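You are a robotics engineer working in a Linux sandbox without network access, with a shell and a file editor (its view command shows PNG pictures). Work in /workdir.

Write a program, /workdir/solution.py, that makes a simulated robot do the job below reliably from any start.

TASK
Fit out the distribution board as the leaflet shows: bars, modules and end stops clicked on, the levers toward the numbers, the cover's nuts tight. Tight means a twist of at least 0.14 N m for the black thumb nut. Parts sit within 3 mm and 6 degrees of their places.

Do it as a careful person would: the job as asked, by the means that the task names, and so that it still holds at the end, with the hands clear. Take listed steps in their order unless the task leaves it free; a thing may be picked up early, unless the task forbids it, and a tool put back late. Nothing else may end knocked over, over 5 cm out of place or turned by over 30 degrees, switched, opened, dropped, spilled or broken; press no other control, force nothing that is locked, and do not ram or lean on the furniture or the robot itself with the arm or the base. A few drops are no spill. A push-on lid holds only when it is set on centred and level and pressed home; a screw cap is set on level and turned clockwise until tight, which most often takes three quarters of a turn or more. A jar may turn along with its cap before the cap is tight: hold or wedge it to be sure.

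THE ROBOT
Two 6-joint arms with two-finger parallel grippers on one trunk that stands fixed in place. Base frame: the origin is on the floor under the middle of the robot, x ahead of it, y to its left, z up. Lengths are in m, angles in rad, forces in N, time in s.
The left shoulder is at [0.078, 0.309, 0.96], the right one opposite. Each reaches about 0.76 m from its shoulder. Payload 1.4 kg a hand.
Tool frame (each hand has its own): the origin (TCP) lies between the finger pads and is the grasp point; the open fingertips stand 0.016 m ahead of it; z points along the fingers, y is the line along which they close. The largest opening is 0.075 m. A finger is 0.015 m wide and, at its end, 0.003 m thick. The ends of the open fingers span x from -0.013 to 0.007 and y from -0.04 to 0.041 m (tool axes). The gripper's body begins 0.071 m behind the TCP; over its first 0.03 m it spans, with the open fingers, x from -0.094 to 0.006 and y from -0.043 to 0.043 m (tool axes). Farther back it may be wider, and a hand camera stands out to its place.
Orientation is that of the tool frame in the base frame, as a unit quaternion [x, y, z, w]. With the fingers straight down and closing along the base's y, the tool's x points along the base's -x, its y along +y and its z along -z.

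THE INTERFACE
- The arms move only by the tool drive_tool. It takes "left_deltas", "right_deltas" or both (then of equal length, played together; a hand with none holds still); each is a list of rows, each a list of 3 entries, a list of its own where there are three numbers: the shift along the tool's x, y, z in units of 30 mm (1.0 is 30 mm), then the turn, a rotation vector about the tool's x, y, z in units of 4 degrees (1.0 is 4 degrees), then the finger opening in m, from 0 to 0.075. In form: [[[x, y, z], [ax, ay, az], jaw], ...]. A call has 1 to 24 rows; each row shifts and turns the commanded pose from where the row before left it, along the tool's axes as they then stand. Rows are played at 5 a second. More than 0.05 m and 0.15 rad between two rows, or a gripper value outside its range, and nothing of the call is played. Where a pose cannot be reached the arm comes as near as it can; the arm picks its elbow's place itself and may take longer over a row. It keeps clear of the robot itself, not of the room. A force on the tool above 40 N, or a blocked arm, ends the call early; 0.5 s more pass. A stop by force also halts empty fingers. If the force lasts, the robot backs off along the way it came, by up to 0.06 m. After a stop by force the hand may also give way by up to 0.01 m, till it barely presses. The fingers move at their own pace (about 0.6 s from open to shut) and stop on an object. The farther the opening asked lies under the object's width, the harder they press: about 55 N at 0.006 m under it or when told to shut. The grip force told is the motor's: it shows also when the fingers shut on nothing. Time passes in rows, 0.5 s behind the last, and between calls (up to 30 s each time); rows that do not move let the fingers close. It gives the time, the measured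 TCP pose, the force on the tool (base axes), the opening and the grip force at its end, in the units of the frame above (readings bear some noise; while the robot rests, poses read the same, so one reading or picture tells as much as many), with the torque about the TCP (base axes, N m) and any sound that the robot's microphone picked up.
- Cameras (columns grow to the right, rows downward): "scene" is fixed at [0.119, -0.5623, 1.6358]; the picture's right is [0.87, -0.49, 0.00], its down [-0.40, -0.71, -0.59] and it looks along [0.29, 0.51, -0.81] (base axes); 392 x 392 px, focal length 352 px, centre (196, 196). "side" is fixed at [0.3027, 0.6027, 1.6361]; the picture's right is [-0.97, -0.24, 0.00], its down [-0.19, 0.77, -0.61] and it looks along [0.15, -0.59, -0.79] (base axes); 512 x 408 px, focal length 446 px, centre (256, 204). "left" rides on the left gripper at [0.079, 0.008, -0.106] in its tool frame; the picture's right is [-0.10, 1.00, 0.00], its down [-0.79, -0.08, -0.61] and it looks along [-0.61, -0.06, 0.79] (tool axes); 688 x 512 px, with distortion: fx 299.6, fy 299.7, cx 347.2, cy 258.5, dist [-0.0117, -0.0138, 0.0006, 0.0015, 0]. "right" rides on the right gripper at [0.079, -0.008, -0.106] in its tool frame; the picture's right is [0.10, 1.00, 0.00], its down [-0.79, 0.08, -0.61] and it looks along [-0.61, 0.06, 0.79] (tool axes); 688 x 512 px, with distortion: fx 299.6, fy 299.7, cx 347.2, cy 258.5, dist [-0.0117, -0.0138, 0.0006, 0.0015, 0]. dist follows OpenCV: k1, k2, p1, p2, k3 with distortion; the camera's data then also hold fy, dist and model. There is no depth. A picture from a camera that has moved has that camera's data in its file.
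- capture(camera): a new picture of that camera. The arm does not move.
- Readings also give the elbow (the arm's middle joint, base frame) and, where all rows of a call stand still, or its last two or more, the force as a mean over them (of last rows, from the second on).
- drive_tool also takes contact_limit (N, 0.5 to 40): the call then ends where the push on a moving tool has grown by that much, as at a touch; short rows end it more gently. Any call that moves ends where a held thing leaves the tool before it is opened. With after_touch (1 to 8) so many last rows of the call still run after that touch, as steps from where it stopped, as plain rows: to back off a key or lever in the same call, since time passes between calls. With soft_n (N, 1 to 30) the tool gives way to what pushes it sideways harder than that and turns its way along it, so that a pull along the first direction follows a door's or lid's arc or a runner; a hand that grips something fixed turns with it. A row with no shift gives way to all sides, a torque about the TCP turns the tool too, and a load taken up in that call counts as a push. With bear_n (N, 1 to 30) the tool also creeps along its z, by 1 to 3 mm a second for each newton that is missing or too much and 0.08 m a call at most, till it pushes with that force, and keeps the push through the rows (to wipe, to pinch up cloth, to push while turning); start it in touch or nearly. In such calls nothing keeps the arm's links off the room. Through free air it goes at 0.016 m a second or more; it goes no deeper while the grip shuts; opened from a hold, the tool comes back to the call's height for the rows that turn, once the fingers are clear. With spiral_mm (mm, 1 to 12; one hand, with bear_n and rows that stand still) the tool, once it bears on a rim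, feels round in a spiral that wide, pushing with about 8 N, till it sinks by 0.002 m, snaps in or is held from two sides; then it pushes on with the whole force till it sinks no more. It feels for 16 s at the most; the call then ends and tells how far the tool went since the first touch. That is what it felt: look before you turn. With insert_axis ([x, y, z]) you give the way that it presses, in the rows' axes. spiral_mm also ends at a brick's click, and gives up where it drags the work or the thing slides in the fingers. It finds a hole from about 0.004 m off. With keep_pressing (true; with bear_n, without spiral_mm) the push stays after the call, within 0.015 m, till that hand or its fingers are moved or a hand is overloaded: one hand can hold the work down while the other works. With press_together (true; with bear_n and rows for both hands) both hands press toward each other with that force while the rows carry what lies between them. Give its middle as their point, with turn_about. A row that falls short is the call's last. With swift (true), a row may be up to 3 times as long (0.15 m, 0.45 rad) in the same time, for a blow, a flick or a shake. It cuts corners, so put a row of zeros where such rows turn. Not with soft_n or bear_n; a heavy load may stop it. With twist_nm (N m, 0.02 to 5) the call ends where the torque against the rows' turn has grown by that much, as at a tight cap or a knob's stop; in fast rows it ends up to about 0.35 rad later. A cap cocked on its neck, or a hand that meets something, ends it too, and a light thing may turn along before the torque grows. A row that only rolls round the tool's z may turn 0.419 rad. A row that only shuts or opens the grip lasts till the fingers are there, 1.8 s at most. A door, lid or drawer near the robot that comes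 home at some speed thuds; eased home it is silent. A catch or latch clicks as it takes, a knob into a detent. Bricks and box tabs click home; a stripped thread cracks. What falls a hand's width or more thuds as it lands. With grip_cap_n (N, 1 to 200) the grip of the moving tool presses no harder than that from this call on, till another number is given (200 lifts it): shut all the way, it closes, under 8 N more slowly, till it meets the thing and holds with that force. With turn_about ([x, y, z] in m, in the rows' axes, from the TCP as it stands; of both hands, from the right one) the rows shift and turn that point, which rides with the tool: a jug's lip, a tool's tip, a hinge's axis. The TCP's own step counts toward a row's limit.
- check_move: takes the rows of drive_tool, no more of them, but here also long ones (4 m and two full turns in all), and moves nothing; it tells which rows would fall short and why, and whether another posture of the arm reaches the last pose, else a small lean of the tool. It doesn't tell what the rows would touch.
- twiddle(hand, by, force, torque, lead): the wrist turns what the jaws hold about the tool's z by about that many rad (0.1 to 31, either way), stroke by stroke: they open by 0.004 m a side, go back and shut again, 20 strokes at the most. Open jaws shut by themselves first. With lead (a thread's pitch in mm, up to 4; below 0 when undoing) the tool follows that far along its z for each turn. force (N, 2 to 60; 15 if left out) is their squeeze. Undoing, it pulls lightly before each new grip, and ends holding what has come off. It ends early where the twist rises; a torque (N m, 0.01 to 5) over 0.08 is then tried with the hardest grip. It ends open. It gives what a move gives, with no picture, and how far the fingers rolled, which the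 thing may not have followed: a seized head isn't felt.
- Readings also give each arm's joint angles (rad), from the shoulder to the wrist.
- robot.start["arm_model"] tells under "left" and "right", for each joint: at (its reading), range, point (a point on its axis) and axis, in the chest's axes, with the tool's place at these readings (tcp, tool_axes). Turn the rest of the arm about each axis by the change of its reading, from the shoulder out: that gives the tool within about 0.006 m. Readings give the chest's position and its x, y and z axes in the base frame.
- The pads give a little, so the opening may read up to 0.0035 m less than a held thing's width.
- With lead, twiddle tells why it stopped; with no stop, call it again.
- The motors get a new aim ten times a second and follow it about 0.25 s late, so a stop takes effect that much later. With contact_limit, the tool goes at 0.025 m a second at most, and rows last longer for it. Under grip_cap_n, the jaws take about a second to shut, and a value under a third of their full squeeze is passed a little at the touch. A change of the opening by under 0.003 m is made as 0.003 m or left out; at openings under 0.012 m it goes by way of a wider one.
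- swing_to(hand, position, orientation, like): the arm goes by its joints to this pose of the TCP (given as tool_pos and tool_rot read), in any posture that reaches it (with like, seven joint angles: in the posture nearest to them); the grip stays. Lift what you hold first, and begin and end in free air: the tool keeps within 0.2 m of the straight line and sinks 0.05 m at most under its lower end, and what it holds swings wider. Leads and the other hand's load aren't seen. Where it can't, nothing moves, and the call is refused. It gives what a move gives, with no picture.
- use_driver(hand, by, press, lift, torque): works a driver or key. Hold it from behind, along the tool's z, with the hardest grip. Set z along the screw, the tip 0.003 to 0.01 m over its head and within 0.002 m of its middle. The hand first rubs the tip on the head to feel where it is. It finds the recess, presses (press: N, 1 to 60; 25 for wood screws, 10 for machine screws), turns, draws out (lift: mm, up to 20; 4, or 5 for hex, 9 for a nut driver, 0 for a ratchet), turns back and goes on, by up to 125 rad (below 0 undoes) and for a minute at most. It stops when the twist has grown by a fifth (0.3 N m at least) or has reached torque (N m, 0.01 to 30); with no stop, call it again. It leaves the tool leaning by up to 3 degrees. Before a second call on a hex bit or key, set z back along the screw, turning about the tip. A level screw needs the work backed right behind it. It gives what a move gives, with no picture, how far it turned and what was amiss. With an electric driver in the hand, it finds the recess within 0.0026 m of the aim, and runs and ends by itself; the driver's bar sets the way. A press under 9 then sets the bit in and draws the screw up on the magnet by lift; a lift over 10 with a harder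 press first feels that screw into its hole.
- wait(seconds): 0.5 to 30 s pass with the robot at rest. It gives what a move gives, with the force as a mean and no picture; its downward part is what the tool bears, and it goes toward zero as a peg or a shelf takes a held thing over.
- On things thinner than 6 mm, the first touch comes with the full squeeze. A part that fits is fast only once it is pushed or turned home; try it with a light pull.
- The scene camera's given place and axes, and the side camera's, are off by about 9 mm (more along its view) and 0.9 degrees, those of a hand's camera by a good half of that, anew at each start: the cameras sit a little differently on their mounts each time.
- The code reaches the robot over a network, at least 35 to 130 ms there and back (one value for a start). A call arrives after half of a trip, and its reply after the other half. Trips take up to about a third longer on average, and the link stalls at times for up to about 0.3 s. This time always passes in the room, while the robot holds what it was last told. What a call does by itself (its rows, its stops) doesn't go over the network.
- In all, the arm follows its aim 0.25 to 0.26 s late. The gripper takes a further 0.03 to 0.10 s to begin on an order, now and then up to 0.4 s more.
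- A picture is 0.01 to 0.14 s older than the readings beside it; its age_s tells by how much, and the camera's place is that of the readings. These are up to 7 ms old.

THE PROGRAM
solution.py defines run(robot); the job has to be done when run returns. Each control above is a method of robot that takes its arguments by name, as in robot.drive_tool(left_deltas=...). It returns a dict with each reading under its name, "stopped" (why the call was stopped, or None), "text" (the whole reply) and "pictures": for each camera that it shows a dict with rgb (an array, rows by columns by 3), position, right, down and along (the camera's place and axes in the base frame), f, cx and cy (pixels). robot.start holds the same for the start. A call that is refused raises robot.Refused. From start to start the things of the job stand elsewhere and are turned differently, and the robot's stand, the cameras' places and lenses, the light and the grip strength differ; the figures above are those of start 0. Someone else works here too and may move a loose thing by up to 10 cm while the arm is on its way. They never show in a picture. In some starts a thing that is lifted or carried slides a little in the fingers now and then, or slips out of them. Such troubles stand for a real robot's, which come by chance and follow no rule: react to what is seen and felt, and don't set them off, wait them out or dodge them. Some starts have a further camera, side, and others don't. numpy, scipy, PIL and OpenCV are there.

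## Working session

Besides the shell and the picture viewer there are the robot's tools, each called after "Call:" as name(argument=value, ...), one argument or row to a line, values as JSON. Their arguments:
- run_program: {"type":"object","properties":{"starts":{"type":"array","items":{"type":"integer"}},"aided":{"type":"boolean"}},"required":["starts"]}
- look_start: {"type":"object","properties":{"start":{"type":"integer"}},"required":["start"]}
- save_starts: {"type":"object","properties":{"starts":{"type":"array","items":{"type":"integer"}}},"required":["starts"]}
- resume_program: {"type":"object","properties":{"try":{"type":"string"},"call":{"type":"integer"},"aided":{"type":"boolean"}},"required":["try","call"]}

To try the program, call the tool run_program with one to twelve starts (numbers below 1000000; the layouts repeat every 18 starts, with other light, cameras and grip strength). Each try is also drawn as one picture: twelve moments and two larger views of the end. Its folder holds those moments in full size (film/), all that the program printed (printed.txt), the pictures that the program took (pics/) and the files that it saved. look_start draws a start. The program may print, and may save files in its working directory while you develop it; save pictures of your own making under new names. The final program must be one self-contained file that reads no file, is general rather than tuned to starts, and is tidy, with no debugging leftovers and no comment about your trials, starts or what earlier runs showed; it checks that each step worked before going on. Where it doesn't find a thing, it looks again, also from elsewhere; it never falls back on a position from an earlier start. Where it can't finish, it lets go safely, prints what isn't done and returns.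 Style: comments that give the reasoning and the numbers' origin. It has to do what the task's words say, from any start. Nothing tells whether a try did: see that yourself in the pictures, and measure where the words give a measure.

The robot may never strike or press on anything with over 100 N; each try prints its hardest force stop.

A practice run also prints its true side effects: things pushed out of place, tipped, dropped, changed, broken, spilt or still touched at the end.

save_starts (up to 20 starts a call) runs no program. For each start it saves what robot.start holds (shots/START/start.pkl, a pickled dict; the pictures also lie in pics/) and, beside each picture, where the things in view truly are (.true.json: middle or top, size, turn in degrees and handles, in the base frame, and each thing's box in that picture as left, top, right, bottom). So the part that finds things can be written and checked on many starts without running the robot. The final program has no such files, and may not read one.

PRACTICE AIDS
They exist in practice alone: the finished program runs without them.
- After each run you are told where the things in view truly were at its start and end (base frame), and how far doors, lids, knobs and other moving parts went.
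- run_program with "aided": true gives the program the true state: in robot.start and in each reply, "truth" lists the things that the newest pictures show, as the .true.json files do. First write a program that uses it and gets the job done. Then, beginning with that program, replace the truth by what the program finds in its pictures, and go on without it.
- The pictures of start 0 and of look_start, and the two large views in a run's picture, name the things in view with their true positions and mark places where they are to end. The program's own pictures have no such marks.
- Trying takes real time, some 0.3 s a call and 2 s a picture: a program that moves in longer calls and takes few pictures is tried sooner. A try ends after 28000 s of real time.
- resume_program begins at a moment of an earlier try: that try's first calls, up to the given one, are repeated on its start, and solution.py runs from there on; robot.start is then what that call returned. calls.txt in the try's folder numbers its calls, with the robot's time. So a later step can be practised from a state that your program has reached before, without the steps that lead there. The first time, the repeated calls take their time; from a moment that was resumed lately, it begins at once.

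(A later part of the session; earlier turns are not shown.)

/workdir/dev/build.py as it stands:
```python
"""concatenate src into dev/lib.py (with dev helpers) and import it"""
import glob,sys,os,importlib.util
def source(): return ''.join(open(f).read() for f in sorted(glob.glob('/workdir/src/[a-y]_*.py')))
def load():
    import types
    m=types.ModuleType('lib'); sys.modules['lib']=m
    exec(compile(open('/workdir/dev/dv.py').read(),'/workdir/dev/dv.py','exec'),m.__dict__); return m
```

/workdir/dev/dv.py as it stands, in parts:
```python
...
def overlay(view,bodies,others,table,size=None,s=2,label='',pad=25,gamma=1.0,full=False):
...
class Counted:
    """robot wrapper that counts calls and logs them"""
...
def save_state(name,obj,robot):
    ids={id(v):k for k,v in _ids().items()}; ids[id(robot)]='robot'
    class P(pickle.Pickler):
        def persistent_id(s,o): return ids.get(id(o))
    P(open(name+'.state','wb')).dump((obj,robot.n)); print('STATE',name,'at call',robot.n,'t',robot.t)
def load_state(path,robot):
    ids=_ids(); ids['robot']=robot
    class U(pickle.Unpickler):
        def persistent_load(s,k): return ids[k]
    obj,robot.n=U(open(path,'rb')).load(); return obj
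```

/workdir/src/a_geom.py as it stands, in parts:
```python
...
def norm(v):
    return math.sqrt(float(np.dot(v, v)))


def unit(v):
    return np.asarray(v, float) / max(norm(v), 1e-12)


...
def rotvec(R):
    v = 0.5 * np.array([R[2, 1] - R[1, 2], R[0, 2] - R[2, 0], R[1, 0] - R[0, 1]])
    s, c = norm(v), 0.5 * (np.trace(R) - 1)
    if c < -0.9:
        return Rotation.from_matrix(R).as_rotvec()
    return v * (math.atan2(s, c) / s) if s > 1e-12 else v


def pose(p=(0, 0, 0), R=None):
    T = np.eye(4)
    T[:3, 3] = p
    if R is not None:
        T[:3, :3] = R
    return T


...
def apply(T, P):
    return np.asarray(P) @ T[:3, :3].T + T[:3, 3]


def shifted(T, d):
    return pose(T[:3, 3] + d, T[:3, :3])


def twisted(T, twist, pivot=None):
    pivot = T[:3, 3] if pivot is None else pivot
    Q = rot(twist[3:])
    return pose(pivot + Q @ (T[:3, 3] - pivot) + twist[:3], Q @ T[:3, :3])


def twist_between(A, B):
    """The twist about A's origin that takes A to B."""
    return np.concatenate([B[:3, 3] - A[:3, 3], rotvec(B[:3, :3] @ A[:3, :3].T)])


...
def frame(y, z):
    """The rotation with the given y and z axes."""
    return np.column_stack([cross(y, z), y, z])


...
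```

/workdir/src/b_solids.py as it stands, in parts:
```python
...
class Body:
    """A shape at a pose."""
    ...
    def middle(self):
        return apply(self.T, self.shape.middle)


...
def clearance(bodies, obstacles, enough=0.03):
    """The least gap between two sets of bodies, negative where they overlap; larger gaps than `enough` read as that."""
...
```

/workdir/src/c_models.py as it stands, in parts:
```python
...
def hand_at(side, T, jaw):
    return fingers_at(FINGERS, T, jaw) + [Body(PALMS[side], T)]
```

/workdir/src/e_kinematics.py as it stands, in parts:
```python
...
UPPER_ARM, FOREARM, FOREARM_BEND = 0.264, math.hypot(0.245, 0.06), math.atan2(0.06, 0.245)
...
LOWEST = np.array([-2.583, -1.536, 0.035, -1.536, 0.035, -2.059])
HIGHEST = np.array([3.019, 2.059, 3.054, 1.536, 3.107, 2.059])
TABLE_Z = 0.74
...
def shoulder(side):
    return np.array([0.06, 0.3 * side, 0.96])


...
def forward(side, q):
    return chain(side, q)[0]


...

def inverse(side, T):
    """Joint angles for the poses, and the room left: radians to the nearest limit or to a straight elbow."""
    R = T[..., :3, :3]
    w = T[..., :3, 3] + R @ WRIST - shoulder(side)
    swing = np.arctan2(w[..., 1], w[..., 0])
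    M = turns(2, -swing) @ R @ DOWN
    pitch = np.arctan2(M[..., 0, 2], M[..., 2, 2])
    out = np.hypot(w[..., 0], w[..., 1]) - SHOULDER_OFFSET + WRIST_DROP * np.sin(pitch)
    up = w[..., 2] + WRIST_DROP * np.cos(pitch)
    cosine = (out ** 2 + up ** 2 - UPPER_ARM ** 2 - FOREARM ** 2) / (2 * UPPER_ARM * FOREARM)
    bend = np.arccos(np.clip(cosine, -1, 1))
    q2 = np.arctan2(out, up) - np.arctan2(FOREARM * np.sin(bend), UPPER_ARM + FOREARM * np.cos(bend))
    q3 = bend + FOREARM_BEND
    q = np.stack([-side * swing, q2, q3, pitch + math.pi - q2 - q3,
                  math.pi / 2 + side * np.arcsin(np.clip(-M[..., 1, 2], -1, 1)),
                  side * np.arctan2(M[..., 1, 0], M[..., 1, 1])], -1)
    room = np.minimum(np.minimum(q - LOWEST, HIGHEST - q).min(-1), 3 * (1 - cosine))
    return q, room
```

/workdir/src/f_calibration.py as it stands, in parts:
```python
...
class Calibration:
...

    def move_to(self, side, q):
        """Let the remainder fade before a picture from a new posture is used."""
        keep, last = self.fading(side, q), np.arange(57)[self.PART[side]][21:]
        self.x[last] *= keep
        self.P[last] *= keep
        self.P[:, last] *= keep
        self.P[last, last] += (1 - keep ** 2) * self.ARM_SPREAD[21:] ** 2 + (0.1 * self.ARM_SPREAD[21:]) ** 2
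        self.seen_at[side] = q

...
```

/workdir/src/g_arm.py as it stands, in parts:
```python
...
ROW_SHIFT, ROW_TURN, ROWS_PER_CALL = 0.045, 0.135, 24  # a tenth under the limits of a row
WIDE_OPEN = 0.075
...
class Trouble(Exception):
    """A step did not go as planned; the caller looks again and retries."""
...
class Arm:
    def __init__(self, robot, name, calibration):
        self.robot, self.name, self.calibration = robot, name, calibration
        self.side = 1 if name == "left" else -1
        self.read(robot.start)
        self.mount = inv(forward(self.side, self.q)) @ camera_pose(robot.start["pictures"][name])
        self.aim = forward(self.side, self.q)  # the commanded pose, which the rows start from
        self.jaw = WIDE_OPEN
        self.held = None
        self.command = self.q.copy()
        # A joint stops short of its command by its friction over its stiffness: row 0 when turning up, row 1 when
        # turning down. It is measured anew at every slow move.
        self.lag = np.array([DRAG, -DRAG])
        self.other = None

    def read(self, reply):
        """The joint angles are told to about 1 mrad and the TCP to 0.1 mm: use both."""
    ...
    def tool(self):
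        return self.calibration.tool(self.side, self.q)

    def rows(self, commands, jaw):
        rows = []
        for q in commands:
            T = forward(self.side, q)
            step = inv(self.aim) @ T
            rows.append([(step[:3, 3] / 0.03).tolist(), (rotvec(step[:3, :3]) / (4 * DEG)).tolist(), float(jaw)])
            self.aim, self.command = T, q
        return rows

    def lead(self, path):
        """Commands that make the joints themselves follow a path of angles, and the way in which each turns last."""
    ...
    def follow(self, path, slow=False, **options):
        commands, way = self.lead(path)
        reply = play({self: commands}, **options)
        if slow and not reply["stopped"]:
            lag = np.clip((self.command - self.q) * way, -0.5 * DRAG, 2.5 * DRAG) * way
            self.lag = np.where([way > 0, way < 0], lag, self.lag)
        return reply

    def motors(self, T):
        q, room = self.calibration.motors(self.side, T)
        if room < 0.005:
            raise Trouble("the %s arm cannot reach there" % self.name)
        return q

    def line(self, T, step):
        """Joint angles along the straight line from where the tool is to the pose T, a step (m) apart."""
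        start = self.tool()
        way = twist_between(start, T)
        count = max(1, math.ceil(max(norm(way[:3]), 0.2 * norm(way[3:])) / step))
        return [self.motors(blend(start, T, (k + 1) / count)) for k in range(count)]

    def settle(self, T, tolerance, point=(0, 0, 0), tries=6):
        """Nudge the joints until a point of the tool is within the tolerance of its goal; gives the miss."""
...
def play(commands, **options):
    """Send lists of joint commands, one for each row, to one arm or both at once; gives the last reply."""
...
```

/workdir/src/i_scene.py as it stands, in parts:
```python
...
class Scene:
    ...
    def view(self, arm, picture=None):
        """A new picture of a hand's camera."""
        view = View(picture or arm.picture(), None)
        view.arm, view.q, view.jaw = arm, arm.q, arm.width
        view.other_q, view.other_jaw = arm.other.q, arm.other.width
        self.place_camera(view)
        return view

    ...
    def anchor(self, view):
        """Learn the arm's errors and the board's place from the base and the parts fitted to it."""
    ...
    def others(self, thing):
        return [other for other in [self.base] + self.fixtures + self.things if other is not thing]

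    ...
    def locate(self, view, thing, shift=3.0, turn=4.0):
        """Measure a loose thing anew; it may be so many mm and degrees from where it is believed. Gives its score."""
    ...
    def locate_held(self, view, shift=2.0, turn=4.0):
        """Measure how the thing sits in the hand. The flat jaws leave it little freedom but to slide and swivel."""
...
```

```bash
cd /workdir && cat runs/013_start0/log.txt | tail -4; python - <<'E'
s=open('/workdir/src/e_kinematics.py').read()
s=s.replace('''def inverse(side, T):
    """Joint angles for the poses, and the room left: radians to the nearest limit or to a straight elbow."""''','''def inverse(side, T, zeros=0.0):
    """Joint readings for the poses, and the room left: radians to the nearest limit or to a straight elbow."""''')
s=s.replace("side * np.arctan2(M[..., 1, 0], M[..., 1, 1])], -1)","side * np.arctan2(M[..., 1, 0], M[..., 1, 1])], -1) - zeros")
s=s.replace("    room = np.minimum(np.minimum(q - LOWEST, HIGHEST - q).min(-1), 3 * (1 - cosine))","    straight = np.maximum(cosine, np.cos(np.maximum(q[..., 2] - FOREARM_BEND, 0)))\n    room = np.minimum(np.minimum(q - LOWEST, HIGHEST - q).min(-1), 3 * (1 - straight))")
open('/workdir/src/e_kinematics.py','w').write(s)
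s=open('/workdir/src/f_calibration.py').read()
a=s.index("    def motors"); b=s.index("    def move_to")
s=s[:a]+'''    def rough_motors(self, side, T):
        """Motor angles and room for a stack of true poses, good to a few millimetres."""
        x = self.x[self.PART[side]]
        stand = twisted(np.eye(4), x[9:15], shoulder(side))
        return inverse(side, inv(stand) @ T, x[:6] + np.concatenate([[0], x[6:9] * (0.4, 0.25, 0.03), [0, 0]]))

    def motors(self, side, T):
        """The motor angles that put the tool truly there, and the room left to the limits."""
        aim = T
        for _ in range(4):
            q, room = self.rough_motors(side, aim)
            miss = T @ inv(self.tool(side, q))
            if room < -0.1 or norm(apply(miss, T[:3, 3]) - T[:3, 3]) < 0.02 * MM:
                break
            aim = miss @ aim
        return q, room

'''+s[b:]
open('/workdir/src/f_calibration.py','w').write(s)
s=open('/workdir/src/g_arm.py').read()
s=s.replace("        self.held = None\n","        self.held, self.grip = None, None  # the thing in the hand, and its pose in the tool frame\n")
s=s.replace('''    def line(self, T, step):
        """Joint angles along the straight line from where the tool is to the pose T, a step (m) apart."""
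        start = self.tool()
''','''    def line(self, T, step, start=None):
        """Joint angles along the straight line from where the tool is to the pose T, a step (m) apart."""
        start = self.tool() if start is None else start
''')
s=s.replace('''    def rows(self''','''    def bodies(self, T=None, jaw=None):
        """The hand and what it holds, with the tool at T."""
        T = self.tool() if T is None else T
        held = [Body(self.held.shape, T @ self.grip)] if self.held else []
        return hand_at(self.side, T, self.width if jaw is None else jaw) + held

    def set_jaw(self, opening, **options):
        self.jaw = min(opening, WIDE_OPEN)
        return play({self: [self.command]}, **options)

    def rows(self''')
open('/workdir/src/g_arm.py','w').write(s)
E
cat > src/j_routes.py <<'E'


# ---------------------------------------------------------------------------
# Getting from one pose to another without touching anything
# ---------------------------------------------------------------------------
def height_of(bodies):
    """How far the lowest corner of some bodies is above the table."""
    return min((body.shape.corners @ body.T[2, :3]).min() + body.T[2, 3] for body in bodies) - TABLE_Z


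def gap(bodies, obstacles, enough=0.03):
    return min(height_of(bodies), clearance(bodies, obstacles, enough))


def raised(arm, T, height):
    """The pose from which hand and load clear a height: straight up, and drawn in where the arm is too short."""
    T = shifted(T, max(0.0, height - height_of(arm.bodies(T))) * Z)
    inward = unit((shoulder(arm.side) - T[:3, 3]) * (1, 1, 0))
    for pull in (0, 0.005, 0.01, 0.02, 0.04, 0.07, -0.02, -0.05):
        if arm.calibration.motors(arm.side, shifted(T, pull * inward))[1] > 0.03:
            return shifted(T, pull * inward)
    raise Trouble("the %s arm cannot rise there" % arm.name)


def swing(arm, a, b):
    """Joint angles on the way from a to b, a row apart, beginning and ending gently."""
    stack = forward(arm.side, a + np.outer(np.linspace(0, 1, 9), b - a))
    steps = np.array([twist_between(p, q) for p, q in zip(stack, stack[1:])])
    rows = 8 * max(np.linalg.norm(steps[:, :3], axis=1).max() / ROW_SHIFT, np.linalg.norm(steps[:, 3:], axis=1).max() / ROW_TURN)
    pace = np.concatenate([[0.5], np.ones(max(0, math.ceil(rows - 0.9))), [0.5]])
    return list(a + np.outer(np.cumsum(pace) / pace.sum(), b - a))


def route(arm, goal, obstacles, margin=0.012):
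    """Joint angles for a way to the pose: directly if that is free, else up, across and down."""
    start, jaw = arm.tool(), max(arm.width, arm.jaw)
    ends = min(gap(arm.bodies(T, jaw), obstacles, margin) for T in (start, goal))

    def free(path, least):
        between = [q for a, b in zip(path, path[1:]) for q in ((a + b) / 2, b)]
        return all(gap(arm.bodies(arm.calibration.tool(arm.side, q), jaw), obstacles, margin) >= least for q in between)

    path = swing(arm, arm.q, arm.motors(goal))
    if free([arm.q] + path, margin if len(path) > 2 else min(margin, max(ends - 1 * MM, 2 * MM))):
        return path
    for height in (0.05, 0.1, 0.13, 0.17, 0.22):
        try:
            over_start, over_goal = raised(arm, start, height), raised(arm, goal, height)
            up, down = arm.line(over_start, 0.02), arm.line(goal, 0.02, over_goal)
            across = swing(arm, up[-1], arm.motors(over_goal))
        except Trouble:
            continue
        if free(up[-1:] + across, margin) and free(up, min(margin, ends) - 2 * MM) and free(down, min(margin, ends) - 2 * MM):
            return up + across + down
    raise Trouble("no free way for the %s arm" % arm.name)
E
cat > src/k_grasps.py <<'E'


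# ---------------------------------------------------------------------------
# Ways to hold each kind of thing
# ---------------------------------------------------------------------------
def grips_of(kind):
    """Pairs of faces to grip: the axis across them, their distance, and where the pads may go, with a cost (mm)."""
    half = kind.shape.high[1] / MM
    if kind.shape.high[2] > 0.065:  # a module: by its nose, by a shoulder, or by its flanks
        offsets = (-3, 0, 3) if half < 10 else (-9, 0, 9)
        return [(X, 45, [((0, y, 58), abs(y) * 0.01) for y in offsets]),
                (Z, 46, [((x, y, 23), 0.3) for x in (-32, 32) for y in offsets[::2]]),
                (Y, 2 * half, [((x, 0, z), 0.2) for x, z in ((0, 55), (-28, 33), (28, 33))])]
    if kind.shape is STOP:
        return [(X, 48, [((0, y, z), abs(y) * 0.03) for y in (-3, 0, 3) for z in (22, 30)]),
                (Z, 35, [((0, y, 22.5), 0.3) for y in (-3, 3)]), (Y, 10, [((x, 0, 28), 0.1) for x in (-12, 0, 12)])]
    if kind.shape is ENTRY:
        return [(X, 14, [((0, y, 14), abs(y) * 0.02) for y in (-7, 0, 7)]), (Y, 32, [((0, 0, 14), 0.3)]), (Z, 22, [((0, 0, 11), 0.3)])]
    if kind.shape is NUT:
        return [(rz(a * DEG) @ X, 22, [((0, 0, 10), 0.0)]) for a in range(0, 180, 15)]
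    if kind.shape is BUSBAR:
        return [(X, 6, [((0, y, 18), abs(y) * 0.01) for y in (-40, 0, 40)]),
                (Z, 20.4, [((x, y, 10.2), 0.1) for x in (-5, 5) for y in (-37, 0, 37)])]
    if kind.shape is COVER:
        return [(X, 6.2, [((x, y, 53), abs(y) * 0.02) for x in (-56.3, 56.3) for y in (-20, 0, 20)])]
    return [(X, 12, [((0, y, 11), abs(y) * 0.01) for y in (-30, -15, 0, 15, 30)]),
            (Z, 21, [((x, y, 10.5), 0.1) for x in (-3, 3) for y in (-30, 0, 30)])]


class Grasps:
    """All grasps of a kind, as poses of the tool in the thing's frame: the hand swivels about the jaws' axis."""

    known = {}

    def __init__(self, kind):
        found, thing = [], [Body(kind.shape, np.eye(4))]
        for axis, width, places in grips_of(kind):
            first = -Z if abs(axis[2]) < 0.5 else -Y
            for angle in np.arange(-170, 181, 10) * DEG:
                along = rot(axis * angle) @ first
                for place, cost in places if along[2] < 0.5 else ():
                    for y in (axis, -axis):
                        T = pose(np.array(place) * MM, frame(y, along)) @ pose(-PAD)
                        if clearance(hand_at(1, T, (width + 5) * MM), thing, 3 * MM) > 2 * MM:
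                            found.append((T, width * MM, cost))
        self.T, self.width, self.cost = map(np.array, zip(*found))

    @classmethod
    def of(cls, kind):
        key = tuple(kind.shape.high[:2]) + (kind.shape.high[2] > 0.065,)
        if key not in cls.known:
            cls.known[key] = cls(kind)
        return cls.known[key]
E
cat > tmp/t2.py <<'E'
exec(open('dev/dv.py').read())
for k in KINDS.values():
    t=time.time(); g=Grasps.of(k); print(k.name,len(g.T),'%.1f'%(time.time()-t))
print([len(s.points) for s in FINGERS],len(PALMS[1].points),len(BASE.points),len(BASE.planes))
E
python tmp/t2.py
```

```text
thumb nut [0.383 0.086 0.747] 1.287222438315532
thumb nut [ 0.619 -0.226  0.747] 1.2190618241195874
STATE survey at call 27 t 56.7
wall 83 cpu 30
cover 56 0.2
yellow breaker 242 0.2
blue breaker 242 0.0
red breaker 242 0.0
green breaker 242 0.0
blue bar 578 0.2
green bar 578 0.0
main switch 238 0.2
leakage breaker 238 0.0
blank module 242 0.0
busbar 462 0.2
end stop 486 0.1
cable entry 272 0.1
thumb nut 588 0.1
[561, 561] 347 2806 294
```

```bash
cd /workdir && cat > dev/xp.py <<'E'
"""helpers for experiments"""
def costs(arm,kind,T):
    g=Grasps.of(kind); tools=T@g.T
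    room=np.minimum(arm.calibration.rough_motors(arm.side,tools)[1],arm.calibration.rough_motors(arm.side,tools+np.outer([0,0,.04,0],[0,0,0,1]))[1])
    return np.where(room>0.08,g.cost+0.3*np.arccos(-tools[:,2,2].clip(-1,1))**2+0.5*np.maximum(0,.4-room),np.inf)
def choose(sc,arm,thing,seats,ok=None,extra=()):
    g=Grasps.of(thing.kind); best=[]
    for S in seats:
        c=costs(arm,thing.kind,thing.T)+costs(arm,thing.kind,S)
        best+=[(c[i],i,S) for i in np.nonzero(np.isfinite(c))[0] if ok is None or ok(S@g.T[i],g.T[i])]
    for c,i,S in sorted(best,key=lambda e:e[0]):
        a=gap(hand_at(arm.side,thing.T@g.T[i],g.width[i]+12*MM),sc.others(thing)); b=gap(hand_at(arm.side,S@g.T[i],g.width[i]-2*MM),sc.others(thing)+list(extra))
        if a>2.5*MM and b>1.5*MM: print('grasp',i,'cost %.2f'%c,'gaps',a,b,'at',apply(g.T[i],PAD)/MM,'z',(S@g.T[i])[:3,2],'x',(S@g.T[i])[:3,0]); return g.T[i],g.width[i],S
    raise Trouble('no grasp')
def travel(sc,arm,T):
    obstacles=sc.others(arm.held)+arm.other.bodies()
    r=arm.follow(route(arm,T,obstacles)); return r
def look(sc,arm,name=None):
    v=sc.view(arm)
    if arm.held: arm.held.T=arm.tool()@arm.grip
    f=sc.anchor(v); print('   anchor %.2f/%d'%(f.score,f.count),f.twist[:3]/MM,f.twist[3:]/DEG)
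    if arm.held: sc.locate_held(v)
    if name: cv2.imwrite(name+'.png',overlay(v,[sc.base]+sc.things,sc.fixtures,TABLE,s=1.3,full=True))
    return v
def pick(sc,arm,thing,G,w,lift=0.04):
    arm.jaw=min(WIDE_OPEN,w+14*MM)
    top=(apply(thing.T,thing.shape.corners)[:,2].max()-TABLE_Z)
    for k in range(2):
        T=thing.T@G; up=max(0.02,top+0.012-height_of(hand_at(arm.side,T,arm.jaw)))
        if k==0: travel(sc,arm,shifted(T,up*Z))
        else: arm.settle(shifted(T,up*Z),1.5*MM,PAD,1)
        v=look(sc,arm); sc.locate(v,thing)
    T=thing.T@G; arm.follow(arm.line(T,6*MM),slow=True); arm.settle(T,0.8*MM,PAD,3)
    r=arm.set_jaw(max(0,w-10*MM)); print('closed',arm.width,r[arm.name+'_grip_force'],(apply(arm.tool(),PAD)-apply(T,PAD))/MM)
    arm.held=thing; arm.grip=inv(arm.tool())@thing.T
    arm.follow(arm.line(shifted(T,lift*Z),8*MM)); print('lifted',arm.width)
def where(arm,S):
    d=inv(S)@arm.tool()@arm.grip; return 'off %s turn %s F %s w %.1f'%((d[:3,3]/MM).round(1),(rotvec(d[:3,:3])/DEG).round(1),arm.force,arm.width/MM)
def get(sc,name,near=None):
    c=[t for t in sc.things if t.kind.name==name]
    return min(c,key=lambda t:norm(t.middle()[:2]-near)) if near is not None else c[0]
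E
sed -i "s#^    exec(compile(open('/workdir/dev/dv.py').*#    for f in ('dv','xp'): exec(compile(open('/workdir/dev/%s.py'%f).read(),'/workdir/dev/%s.py'%f,'exec'),m.__dict__)\n    return m#" dev/build.py
head -1 solution.py > dev/head.txt; cp solution.py dev/survey_prog.py
cat dev/head.txt - > solution.py <<'E'
@logged
def run(robot):
    lib.DEBUG=True
    robot=Counted(robot); sc=load_state('/workdir/runs/013_start0/survey.state',robot); L,R=sc.arms; a=L
    t=get(sc,'red breaker',(.44,.14)); G,w,S=choose(sc,a,t,[sc.base.T@pose((0,-27*MM,FOOT*MM))])
    pick(sc,a,t,G,w); look(sc,a,'lifted')
    foot=apply(a.grip,(0,0,0))
    travel(sc,a,shifted(S,0.03*Z)@inv(a.grip)); look(sc,a)
    for h in (0.012,0.007):
        T=shifted(S,h*Z)@inv(a.grip); a.follow(a.line(T,4*MM),slow=True); a.settle(T,0.3*MM,apply(a.grip,(0,0,0)),5); look(sc,a,'hover'); print(where(a,S))
    T=shifted(S,0.007*Z)@inv(a.grip); a.settle(T,0.3*MM,apply(a.grip,(0,0,0)),5); print(where(a,S))
    save_state('hover',(sc,S),robot)
    path=a.line(shifted(T,-0.036*Z),2*MM); cmds,way=a.lead(path)
    for k,c in enumerate(cmds):
        r=play({a:[c,c,c]}); print(k,where(a,S),(a.command-a.q)*1e3)
        if r['stopped']: break
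    look(sc,a,'down'); print(where(a,S))
E
```

```text
(no output)
```

Call:
resume_program(
  try="013_start0",
  call=27,
)

```text
start 0: the program ran to its end; ended at 118 s after 51 calls; force stops 0; side effects: board breaker5 is still touched; picture: runs/014_start0/film.png
truly, at the start (base frame, m): black cable entry middle [0.532, 0.367, 0.751], turned 145.0 degrees; black cable entry middle [0.541, -0.219, 0.751], turned 108.0 degrees; copper busbar middle [0.313, 0.073, 0.743], turned 101.0 degrees; board cover middle [0.676, -0.035, 0.771], turned -90.0 degrees; wide red main switch middle [0.365, 0.316, 0.758], turned -139.0 degrees; wide black leakage breaker middle [0.715, -0.26, 0.758], turned -85.0 degrees; yellow band breaker middle [0.575, 0.161, 0.778], turned -102.0 degrees; blue band breaker middle [0.343, 0.208, 0.778], turned -68.0 degrees; blue band breaker middle [0.594, -0.281, 0.778], turned -103.0 degrees; red band breaker middle [0.461, -0.242, 0.778], turned -87.0 degrees; green band breaker middle [0.472, 0.216, 0.778], turned -72.0 degrees; red band breaker middle [0.443, 0.141, 0.778], turned -90.0 degrees; green band breaker middle [0.424, -0.332, 0.778], turned -103.0 degrees; plain blank module middle [0.581, -0.366, 0.749], turned 35.0 degrees; grey end stop middle [0.691, 0.212, 0.745], turned -42.0 degrees; black thumb nut middle [0.381, 0.091, 0.747], turned 96.0 degrees
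truly, at the end (base frame, m): black cable entry middle [0.532, 0.367, 0.751], turned 145.0 degrees; black cable entry middle [0.541, -0.219, 0.751], turned 108.0 degrees; copper busbar middle [0.313, 0.073, 0.743], turned 101.0 degrees; board cover middle [0.676, -0.035, 0.771], turned -90.0 degrees; wide red main switch middle [0.365, 0.316, 0.758], turned -139.0 degrees; wide black leakage breaker middle [0.715, -0.26, 0.758], turned -85.0 degrees; yellow band breaker middle [0.575, 0.161, 0.778], turned -102.0 degrees; blue band breaker middle [0.343, 0.208, 0.778], turned -68.0 degrees; blue band breaker middle [0.594, -0.281, 0.778], turned -103.0 degrees; red band breaker middle [0.461, -0.242, 0.778], turned -87.0 degrees; green band breaker middle [0.472, 0.216, 0.778], turned -72.0 degrees; red band breaker middle [0.485, -0.068, 0.786], turned -90.0 degrees; green band breaker middle [0.424, -0.332, 0.778], turned -103.0 degrees; plain blank module middle [0.581, -0.366, 0.749], turned 35.0 degrees; grey end stop middle [0.691, 0.212, 0.745], turned -42.0 degrees; black thumb nut middle [0.381, 0.091, 0.747], turned 96.0 degrees
```

```bash
cd /workdir && cat runs/014_start0/log.txt | head -100 && ls runs/014_start0 && cat solution.py && wc -l src/*.py dev/*.py
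```

```text
grasp 31 cost 0.26 gaps 0.028961628675460815 0.03 at [ 0.  0. 58.] z [-0.009 -0.5   -0.866] x [ 0.016  0.866 -0.5  ]
   [call 28 drive_tool] None {"left joints allow a turn about the tool's z of": [0.698, -3.491]}
   [call 29 capture] None {'taken': ''}
   anchor 0.80/450 [-2.752 -1.209  0.427] [-0.223  0.158 -0.203]
   locate red breaker edges 0.82/237 colours 0.38 shown 1.00 [ 0.212  0.075 -0.966] [-0.159 -0.142 -0.028]
   settle [2.756 1.07  0.133] [-1.649  2.523 -5.451 -2.853  6.478  0.862] [ 6.255 13.966  3.614 -0.245 -7.353 -2.955]
   [call 30 drive_tool] None {"left joints allow a turn about the tool's z of": [0.698, -3.491]}
   settle [-2.297  1.535 -2.263] [-0.568  1.983  5.073  2.795  3.407  0.72 ] [  4.568 -14.983   4.927   8.205 -11.407  -2.814]
   [call 31 capture] None {'taken': ''}
   anchor 0.79/450 [-0.087 -0.238  0.296] [-0.021 -0.046 -0.014]
   locate red breaker edges 0.78/254 colours 0.36 shown 1.00 [ 0.003 -0.362 -0.123] [-0.008  0.026 -0.062]
   [call 32 drive_tool] None {"left joints allow a turn about the tool's z of": [0.698, -3.491]}
   settle [ 1.603 -1.47   0.093] [ 2.143  3.635 -6.298 -1.057 -0.456 -1.273] [  2.425   9.365  11.225  -9.943 -10.951  -1.461]
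   [call 33 drive_tool] None {"left joints allow a turn about the tool's z of": [0.698, -3.491]}
   settle [ 1.975  0.559 -0.848] [ -2.908   1.687   1.988 -10.315  -0.875  -2.691] [ -1.092 -16.669   9.237  -0.685 -10.532  -0.043]
   [call 34 drive_tool] None {"left joints allow a turn about the tool's z of": [0.698, -3.491]}
   settle [-0.885  0.233 -0.335] [-1.062  0.221  1.477  2.695 -3.16  -6.823] [  3.487 -16.89  -11.477   5.51   -8.247   4.089]
   [call 35 drive_tool] None {"left joints allow a turn about the tool's z of": [0.698, -3.491]}
   settle [ 2.234 -1.687  0.358] [  2.436  -0.949   1.258 -13.421   0.505   4.39 ] [  1.05  -15.721 -12.735   3.479   7.495   1.61 ]
   [call 36 drive_tool] None {"left joints allow a turn about the tool's z of": [0.698, -3.491]}
closed 0.0444 52.7 [ 2.379 -1.398  2.158]
   [call 37 drive_tool] None {"left joints allow a turn about the tool's z of": [0.698, -3.491]}
lifted 0.0444
   [call 38 capture] None {'taken': ''}
   anchor 0.69/373 [0.416 0.058 0.289] [-0.021 -0.07   0.026]
   held red breaker edges 0.78/225 colours 0.41 shown 0.99 [-0.886  2.28  -0.33 ] [-0.319  0.381  0.167] sd [0.063 0.236 0.121]
   [call 39 drive_tool] None {"left joints allow a turn about the tool's z of": [1.222, -0.524]}
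   [call 40 capture] None {'taken': ''}
   anchor 0.79/450 [-2.951 -1.086 -1.773] [ 0.021  0.181 -0.177]
   held red breaker edges 0.72/225 colours 0.78 shown 1.00 [ 0.167  0.072 -0.322] [ 0.157 -0.511 -0.046] sd [0.061 0.237 0.117]
   [call 41 drive_tool] None {"left joints allow a turn about the tool's z of": [1.222, -2.967]}
   settle [-5.108  4.934 -3.567] [-0.711 -0.527 10.525 12.648  1.914  0.936] [ 1.762  9.892 -1.288 -9.17   5.581  0.673]
   [call 42 drive_tool] None {"left joints allow a turn about the tool's z of": [1.222, -0.698]}
   settle [ 1.353  0.272 -0.839] [ 0.76   6.163 -9.496  2.565  6.807  2.302] [  1.002   3.202  -3.239 -11.735   0.688  -0.692]
   [call 43 drive_tool] None {"left joints allow a turn about the tool's z of": [1.222, -0.873]}
   settle [ 0.552  0.346 -2.678] [-0.949  5.529 -0.344 -4.569  0.76   2.662] [ -0.143 -22.419  -0.944  -7.166 -11.711  -1.053]
   [call 44 drive_tool] None {"left joints allow a turn about the tool's z of": [1.222, -0.698]}
   settle [-3.839  3.114 -1.959] [ 0.344  2.452 -0.627 15.403  1.481  0.54 ] [  0.658 -24.871  -0.661  -9.893 -12.433   1.07 ]
   [call 45 drive_tool] None {"left joints allow a turn about the tool's z of": [1.222, -0.873]}
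   settle [-0.419  0.469  0.229] [-0.698 -3.102  5.181 -2.043 -0.517  3.406] [  1.7   -21.768  -6.469  -5.123 -10.434  -1.796]
   [call 46 drive_tool] None {"left joints allow a turn about the tool's z of": [1.222, -0.698]}
   settle [-0.481  1.081 -0.969] [-0.433 -0.737  4.474 -1.018  1.67   1.463] [  1.091  10.629  -7.713  -4.482 -12.621  -7.463]
   [call 47 capture] None {'taken': ''}
   anchor 0.77/450 [0.225 0.08  0.047] [-0.025 -0.024  0.033]
   held red breaker edges 0.65/225 colours 0.76 shown 0.99 [ 0.167 -0.003 -0.255] [-0.255  0.295 -0.173] sd [0.056 0.239 0.127]
off [-0.6  1.6 11.1] turn [0.5 0.  0.4] F [-8.1  5.8 -0.8] w 44.4
   [call 48 drive_tool] None {"left joints allow a turn about the tool's z of": [1.222, -0.873]}
   settle [-0.988  1.719 -2.168] [-1.456  5.795 -4.35   7.865 -1.123 -4.401] [  1.313   4.834   3.406 -12.988 -10.588  -3.062]
   [call 49 drive_tool] None {"left joints allow a turn about the tool's z of": [1.222, -0.873]}
   settle [ 0.288 -0.304 -1.329] [-0.528  4.937 -4.184 -0.082 -1.845 -1.045] [  1.62  -26.706   7.59  -12.906  -9.866   1.718]
   [call 50 drive_tool] None {"left joints allow a turn about the tool's z of": [1.222, -2.967]}
   settle [ 0.188 -0.512 -1.132] [-0.081  4.66  -4.39   0.045 -1.657 -0.657] [  1.172 -31.365  11.98  -13.033 -10.054   1.33 ]
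   [call 51 drive_tool] None {"left joints allow a turn about the tool's z of": [1.222, -2.967]}
   settle [ 0.409 -0.232 -0.937] [-0.781  4.093 -4.002  0.168 -1.884 -1.071] [  1.872 -35.458  15.982 -13.156  -9.827   1.744]
   [call 52 drive_tool] None {"left joints allow a turn about the tool's z of": [1.222, -2.967]}
   settle [-1.175 -0.    -1.515] [ 0.223 -3.691 13.459 -8.749 -2.919 -1.519] [  1.397 -28.809   2.523  -4.24   -8.792   2.192]
   [call 53 drive_tool] None {"left joints allow a turn about the tool's z of": [1.222, -2.967]}
   settle [ 0.033  0.601 -2.761] [  1.727  -2.173  14.448 -13.213   6.57    1.176] [ -0.108   7.007 -22.161   8.731  -0.989  -0.502]
   [call 54 capture] None {'taken': ''}
   anchor 0.74/450 [-0.095  0.014  0.434] [-0.043 -0.018 -0.003]
   held red breaker edges 0.65/225 colours 0.75 shown 0.99 [0.02  0.007 0.   ] [0.078 0.026 0.103] sd [0.056 0.241 0.127]
off [0.1 0.6 3.9] turn [ 0.3 -0.2 -0. ] F [ 1.2 -1.8 -1.8] w 44.4
   settle [ 0.096  0.615 -3.081] [ 1.766  1.802  7.562 -8.154  6.378 -1.291] [ -0.108   7.007 -22.161   8.731  -0.989  -0.502]
   [call 55 drive_tool] None {"left joints allow a turn about the tool's z of": [1.222, -0.873]}
   settle [ 0.453 -1.306  1.501] [ 1.78   0.402 -6.273  2.998  0.514 -2.969] [ -0.466 -29.211 -15.888   5.733 -11.102   1.176]
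   [call 56 drive_tool] None {"left joints allow a turn about the tool's z of": [1.222, -2.967]}
   settle [ 1.46  -0.446  0.229] [-0.905 -2.498  5.214 -8.715  0.202  0.543] [  0.439 -26.311  -2.691  -4.191 -10.79   -2.337]
   [call 57 drive_tool] None {"left joints allow a turn about the tool's z of": [1.222, -2.967]}
   settle [-1.822  1.494 -0.023] [ 0.643 -3.511  5.302  4.861  1.672 -1.44 ] [  0.754  10.517 -21.19    0.872 -12.26   -0.353]
   [call 58 drive_tool] None {"left joints allow a turn about the tool's z of": [1.222, -0.873]}
   settle [-0.194 -0.283  0.684] [ 0.869 -0.488 -1.868  2.296  0.568 -0.484] [ -0.431  11.005 -19.323  -6.487 -11.157  -1.309]
   [call 59 drive_tool] None {"left joints allow a turn about the tool's z of": [1.222, -2.967]}
   settle [-0.781 -0.503 -1.803] [  1.286  -2.24   11.825 -10.48   -0.695   0.227] [ -1.716  12.758 -14.517   3.993  -9.893  -2.02 ]
off [-0.8 -0.5  5.2] turn [-0.1 -0.  -0.1] F [10.5 -6.5  0.1] w 44.4
STATE hover at call 59 t 95.4
   [call 60 drive_tool] None {"left joints allow a turn about the tool's z of": [1.222, -2.967]}
0 off [-0.2  0.9  1.8] turn [ 0.2 -0.1 -0.1] F [-4.6  2.5 -0.2] w 44.4 [ -0.698   9.83   -7.738   5.874 -13.362   0.033]
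   [call 61 drive_tool] None {"left joints allow a turn about the tool's z of": [1.222, -2.967]}
1 off [0.  1.  1.6] turn [ 0.2 -0.1 -0. ] F [-7.1  3.8 -1. ] w 44.4 [ -0.342  10.751  -2.789  -0.012 -13.301   0.295]
   [call 62 drive_tool] None {"left joints allow a turn about the tool's z of": [1.222, -2.967]}
2 off [0.2 1.2 1.5] turn [ 0.2 -0.1 -0. ] F [-5.7  3.8  0.7] w 44.4 [  0.148  12.289   1.407  -5.779 -13.256   0.664]
   [call 63 drive_tool] None {"left joints allow a turn about the tool's z of": [1.222, -2.967]}
3 off [0.2 1.2 1.4] turn [ 0.2 -0.1 -0. ] F [-4.4  3.3  1.4] w 44.4 [  0.207  13.933   5.383 -11.439 -13.111   0.708]
   [call 64 drive_tool] None {"left joints allow a turn about the tool's z of": [1.222, -2.967]}
4 off [0.1 0.9 1.3] turn [ 0.1 -0.  -0. ] F [-2.   2.   2.6] w 44.4 [  0.162  15.747   8.719 -16.155 -11.911  -0.157]
   [call 65 drive_tool] None {"left joints allow a turn about the tool's z of": [1.222, -2.967]}
5 off [0. 1. 1.] turn [ 0.1 -0.  -0. ] F [-3.   2.4  2.4] w 44.4 [  0.302  17.285  12.209 -21.55  -11.896   0.055]
   [call 66 drive_tool] None {"left joints allow a turn about the tool's z of": [1.222, -2.967]}
6 off [0.1 0.1 1.2] turn [ 0.  -0.1  0. ] F [-2.3  1.3  4.2] w 44.4 [ -1.14   20.663  13.628 -23.054 -13.036  -2.38 ]
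   [call 67 drive_tool] None {"left joints allow a turn about the tool's z of": [1.222, -2.967]}
7 off [0.6 0.6 1.1] turn [ 0.  -0.1  0.1] F [-3.3  2.6  4.3] w 44.4 [  0.117  21.89   18.465 -29.307 -13.012  -2.484]
   [call 68 drive_tool] None {"left joints allow a turn about the tool's z of": [1.222, -2.967]}
8 off [0.5 0.5 1. ] turn [ 0.  -0.2  0. ] F [ 2.8 -1.4  4.7] w 44.4 [ -0.086  24.404  20.71  -33.958 -12.689  -1.588]
   [call 69 drive_tool] None {"left joints allow a turn about the tool's z of": [1.222, -2.967]}
9 off [0.5 0.4 0.9] turn [ 0.  -0.2  0.1] F [ 4.8 -2.8  5.3] w 44.4 [ -0.248  27.129  22.453 -37.665 -12.817  -2.361]
   [call 70 drive_tool] None {"left joints allow a turn about the tool's z of": [1.222, -2.967]}
10 off [0.6 0.4 0.9] turn [-0.1 -0.2  0.1] F [ 5.3 -1.8  7. ] w 44.4 [  0.852  32.536  18.824 -37.765 -10.392  -1.683]
   [call 71 drive_tool] None {"left joints allow a turn about the tool's z of": [1.222, -2.967]}
11 off [0.8 0.7 0.6] turn [-0.1 -0.1  0.2] F [ 0.9 -0.6  6.8] w 44.4 [  1.41   34.194  22.019 -42.531 -10.545  -3.426]
   [call 72 drive_tool] None {"left joints allow a turn about the tool's z of": [1.222, -2.967]}
calls.txt
down.png
film
film.png
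hover.png
hover.state
lifted.png
log.txt
pics
printed.txt
solution.py
import sys; sys.path.insert(0,'/workdir/dev'); import build; lib=build.load(); globals().update({k:v for k,v in vars(lib).items() if not k.startswith('__')})
@logged
def run(robot):
    lib.DEBUG=True
    robot=Counted(robot); sc=load_state('/workdir/runs/013_start0/survey.state',robot); L,R=sc.arms; a=L
    t=get(sc,'red breaker',(.44,.14)); G,w,S=choose(sc,a,t,[sc.base.T@pose((0,-27*MM,FOOT*MM))])
    pick(sc,a,t,G,w); look(sc,a,'lifted')
    foot=apply(a.grip,(0,0,0))
    travel(sc,a,shifted(S,0.03*Z)@inv(a.grip)); look(sc,a)
    for h in (0.012,0.007):
        T=shifted(S,h*Z)@inv(a.grip); a.follow(a.line(T,4*MM),slow=True); a.settle(T,0.3*MM,apply(a.grip,(0,0,0)),5); look(sc,a,'hover'); print(where(a,S))
    T=shifted(S,0.007*Z)@inv(a.grip); a.settle(T,0.3*MM,apply(a.grip,(0,0,0)),5); print(where(a,S))
    save_state('hover',(sc,S),robot)
    path=a.line(shifted(T,-0.036*Z),2*MM); cmds,way=a.lead(path)
    for k,c in enumerate(cmds):
        r=play({a:[c,c,c]}); print(k,where(a,S),(a.command-a.q)*1e3)
        if r['stopped']: break
    look(sc,a,'down'); print(where(a,S))
  105 src/a_geom.py
  144 src/b_solids.py
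  110 src/c_models.py
  302 src/d_vision.py
   82 src/e_kinematics.py
  109 src/f_calibration.py
  148 src/g_arm.py
  158 src/h_things.py
  235 src/i_scene.py
   55 src/j_routes.py
   53 src/k_grasps.py
   52 dev/arm0.py
   28 dev/base0.py
    8 dev/build.py
  112 dev/dv.py
   34 dev/kin.py
   29 dev/kin0.py
   15 dev/replay.py
   18 dev/show.py
   21 dev/survey_prog.py
   41 dev/xp.py
 1859 total
```

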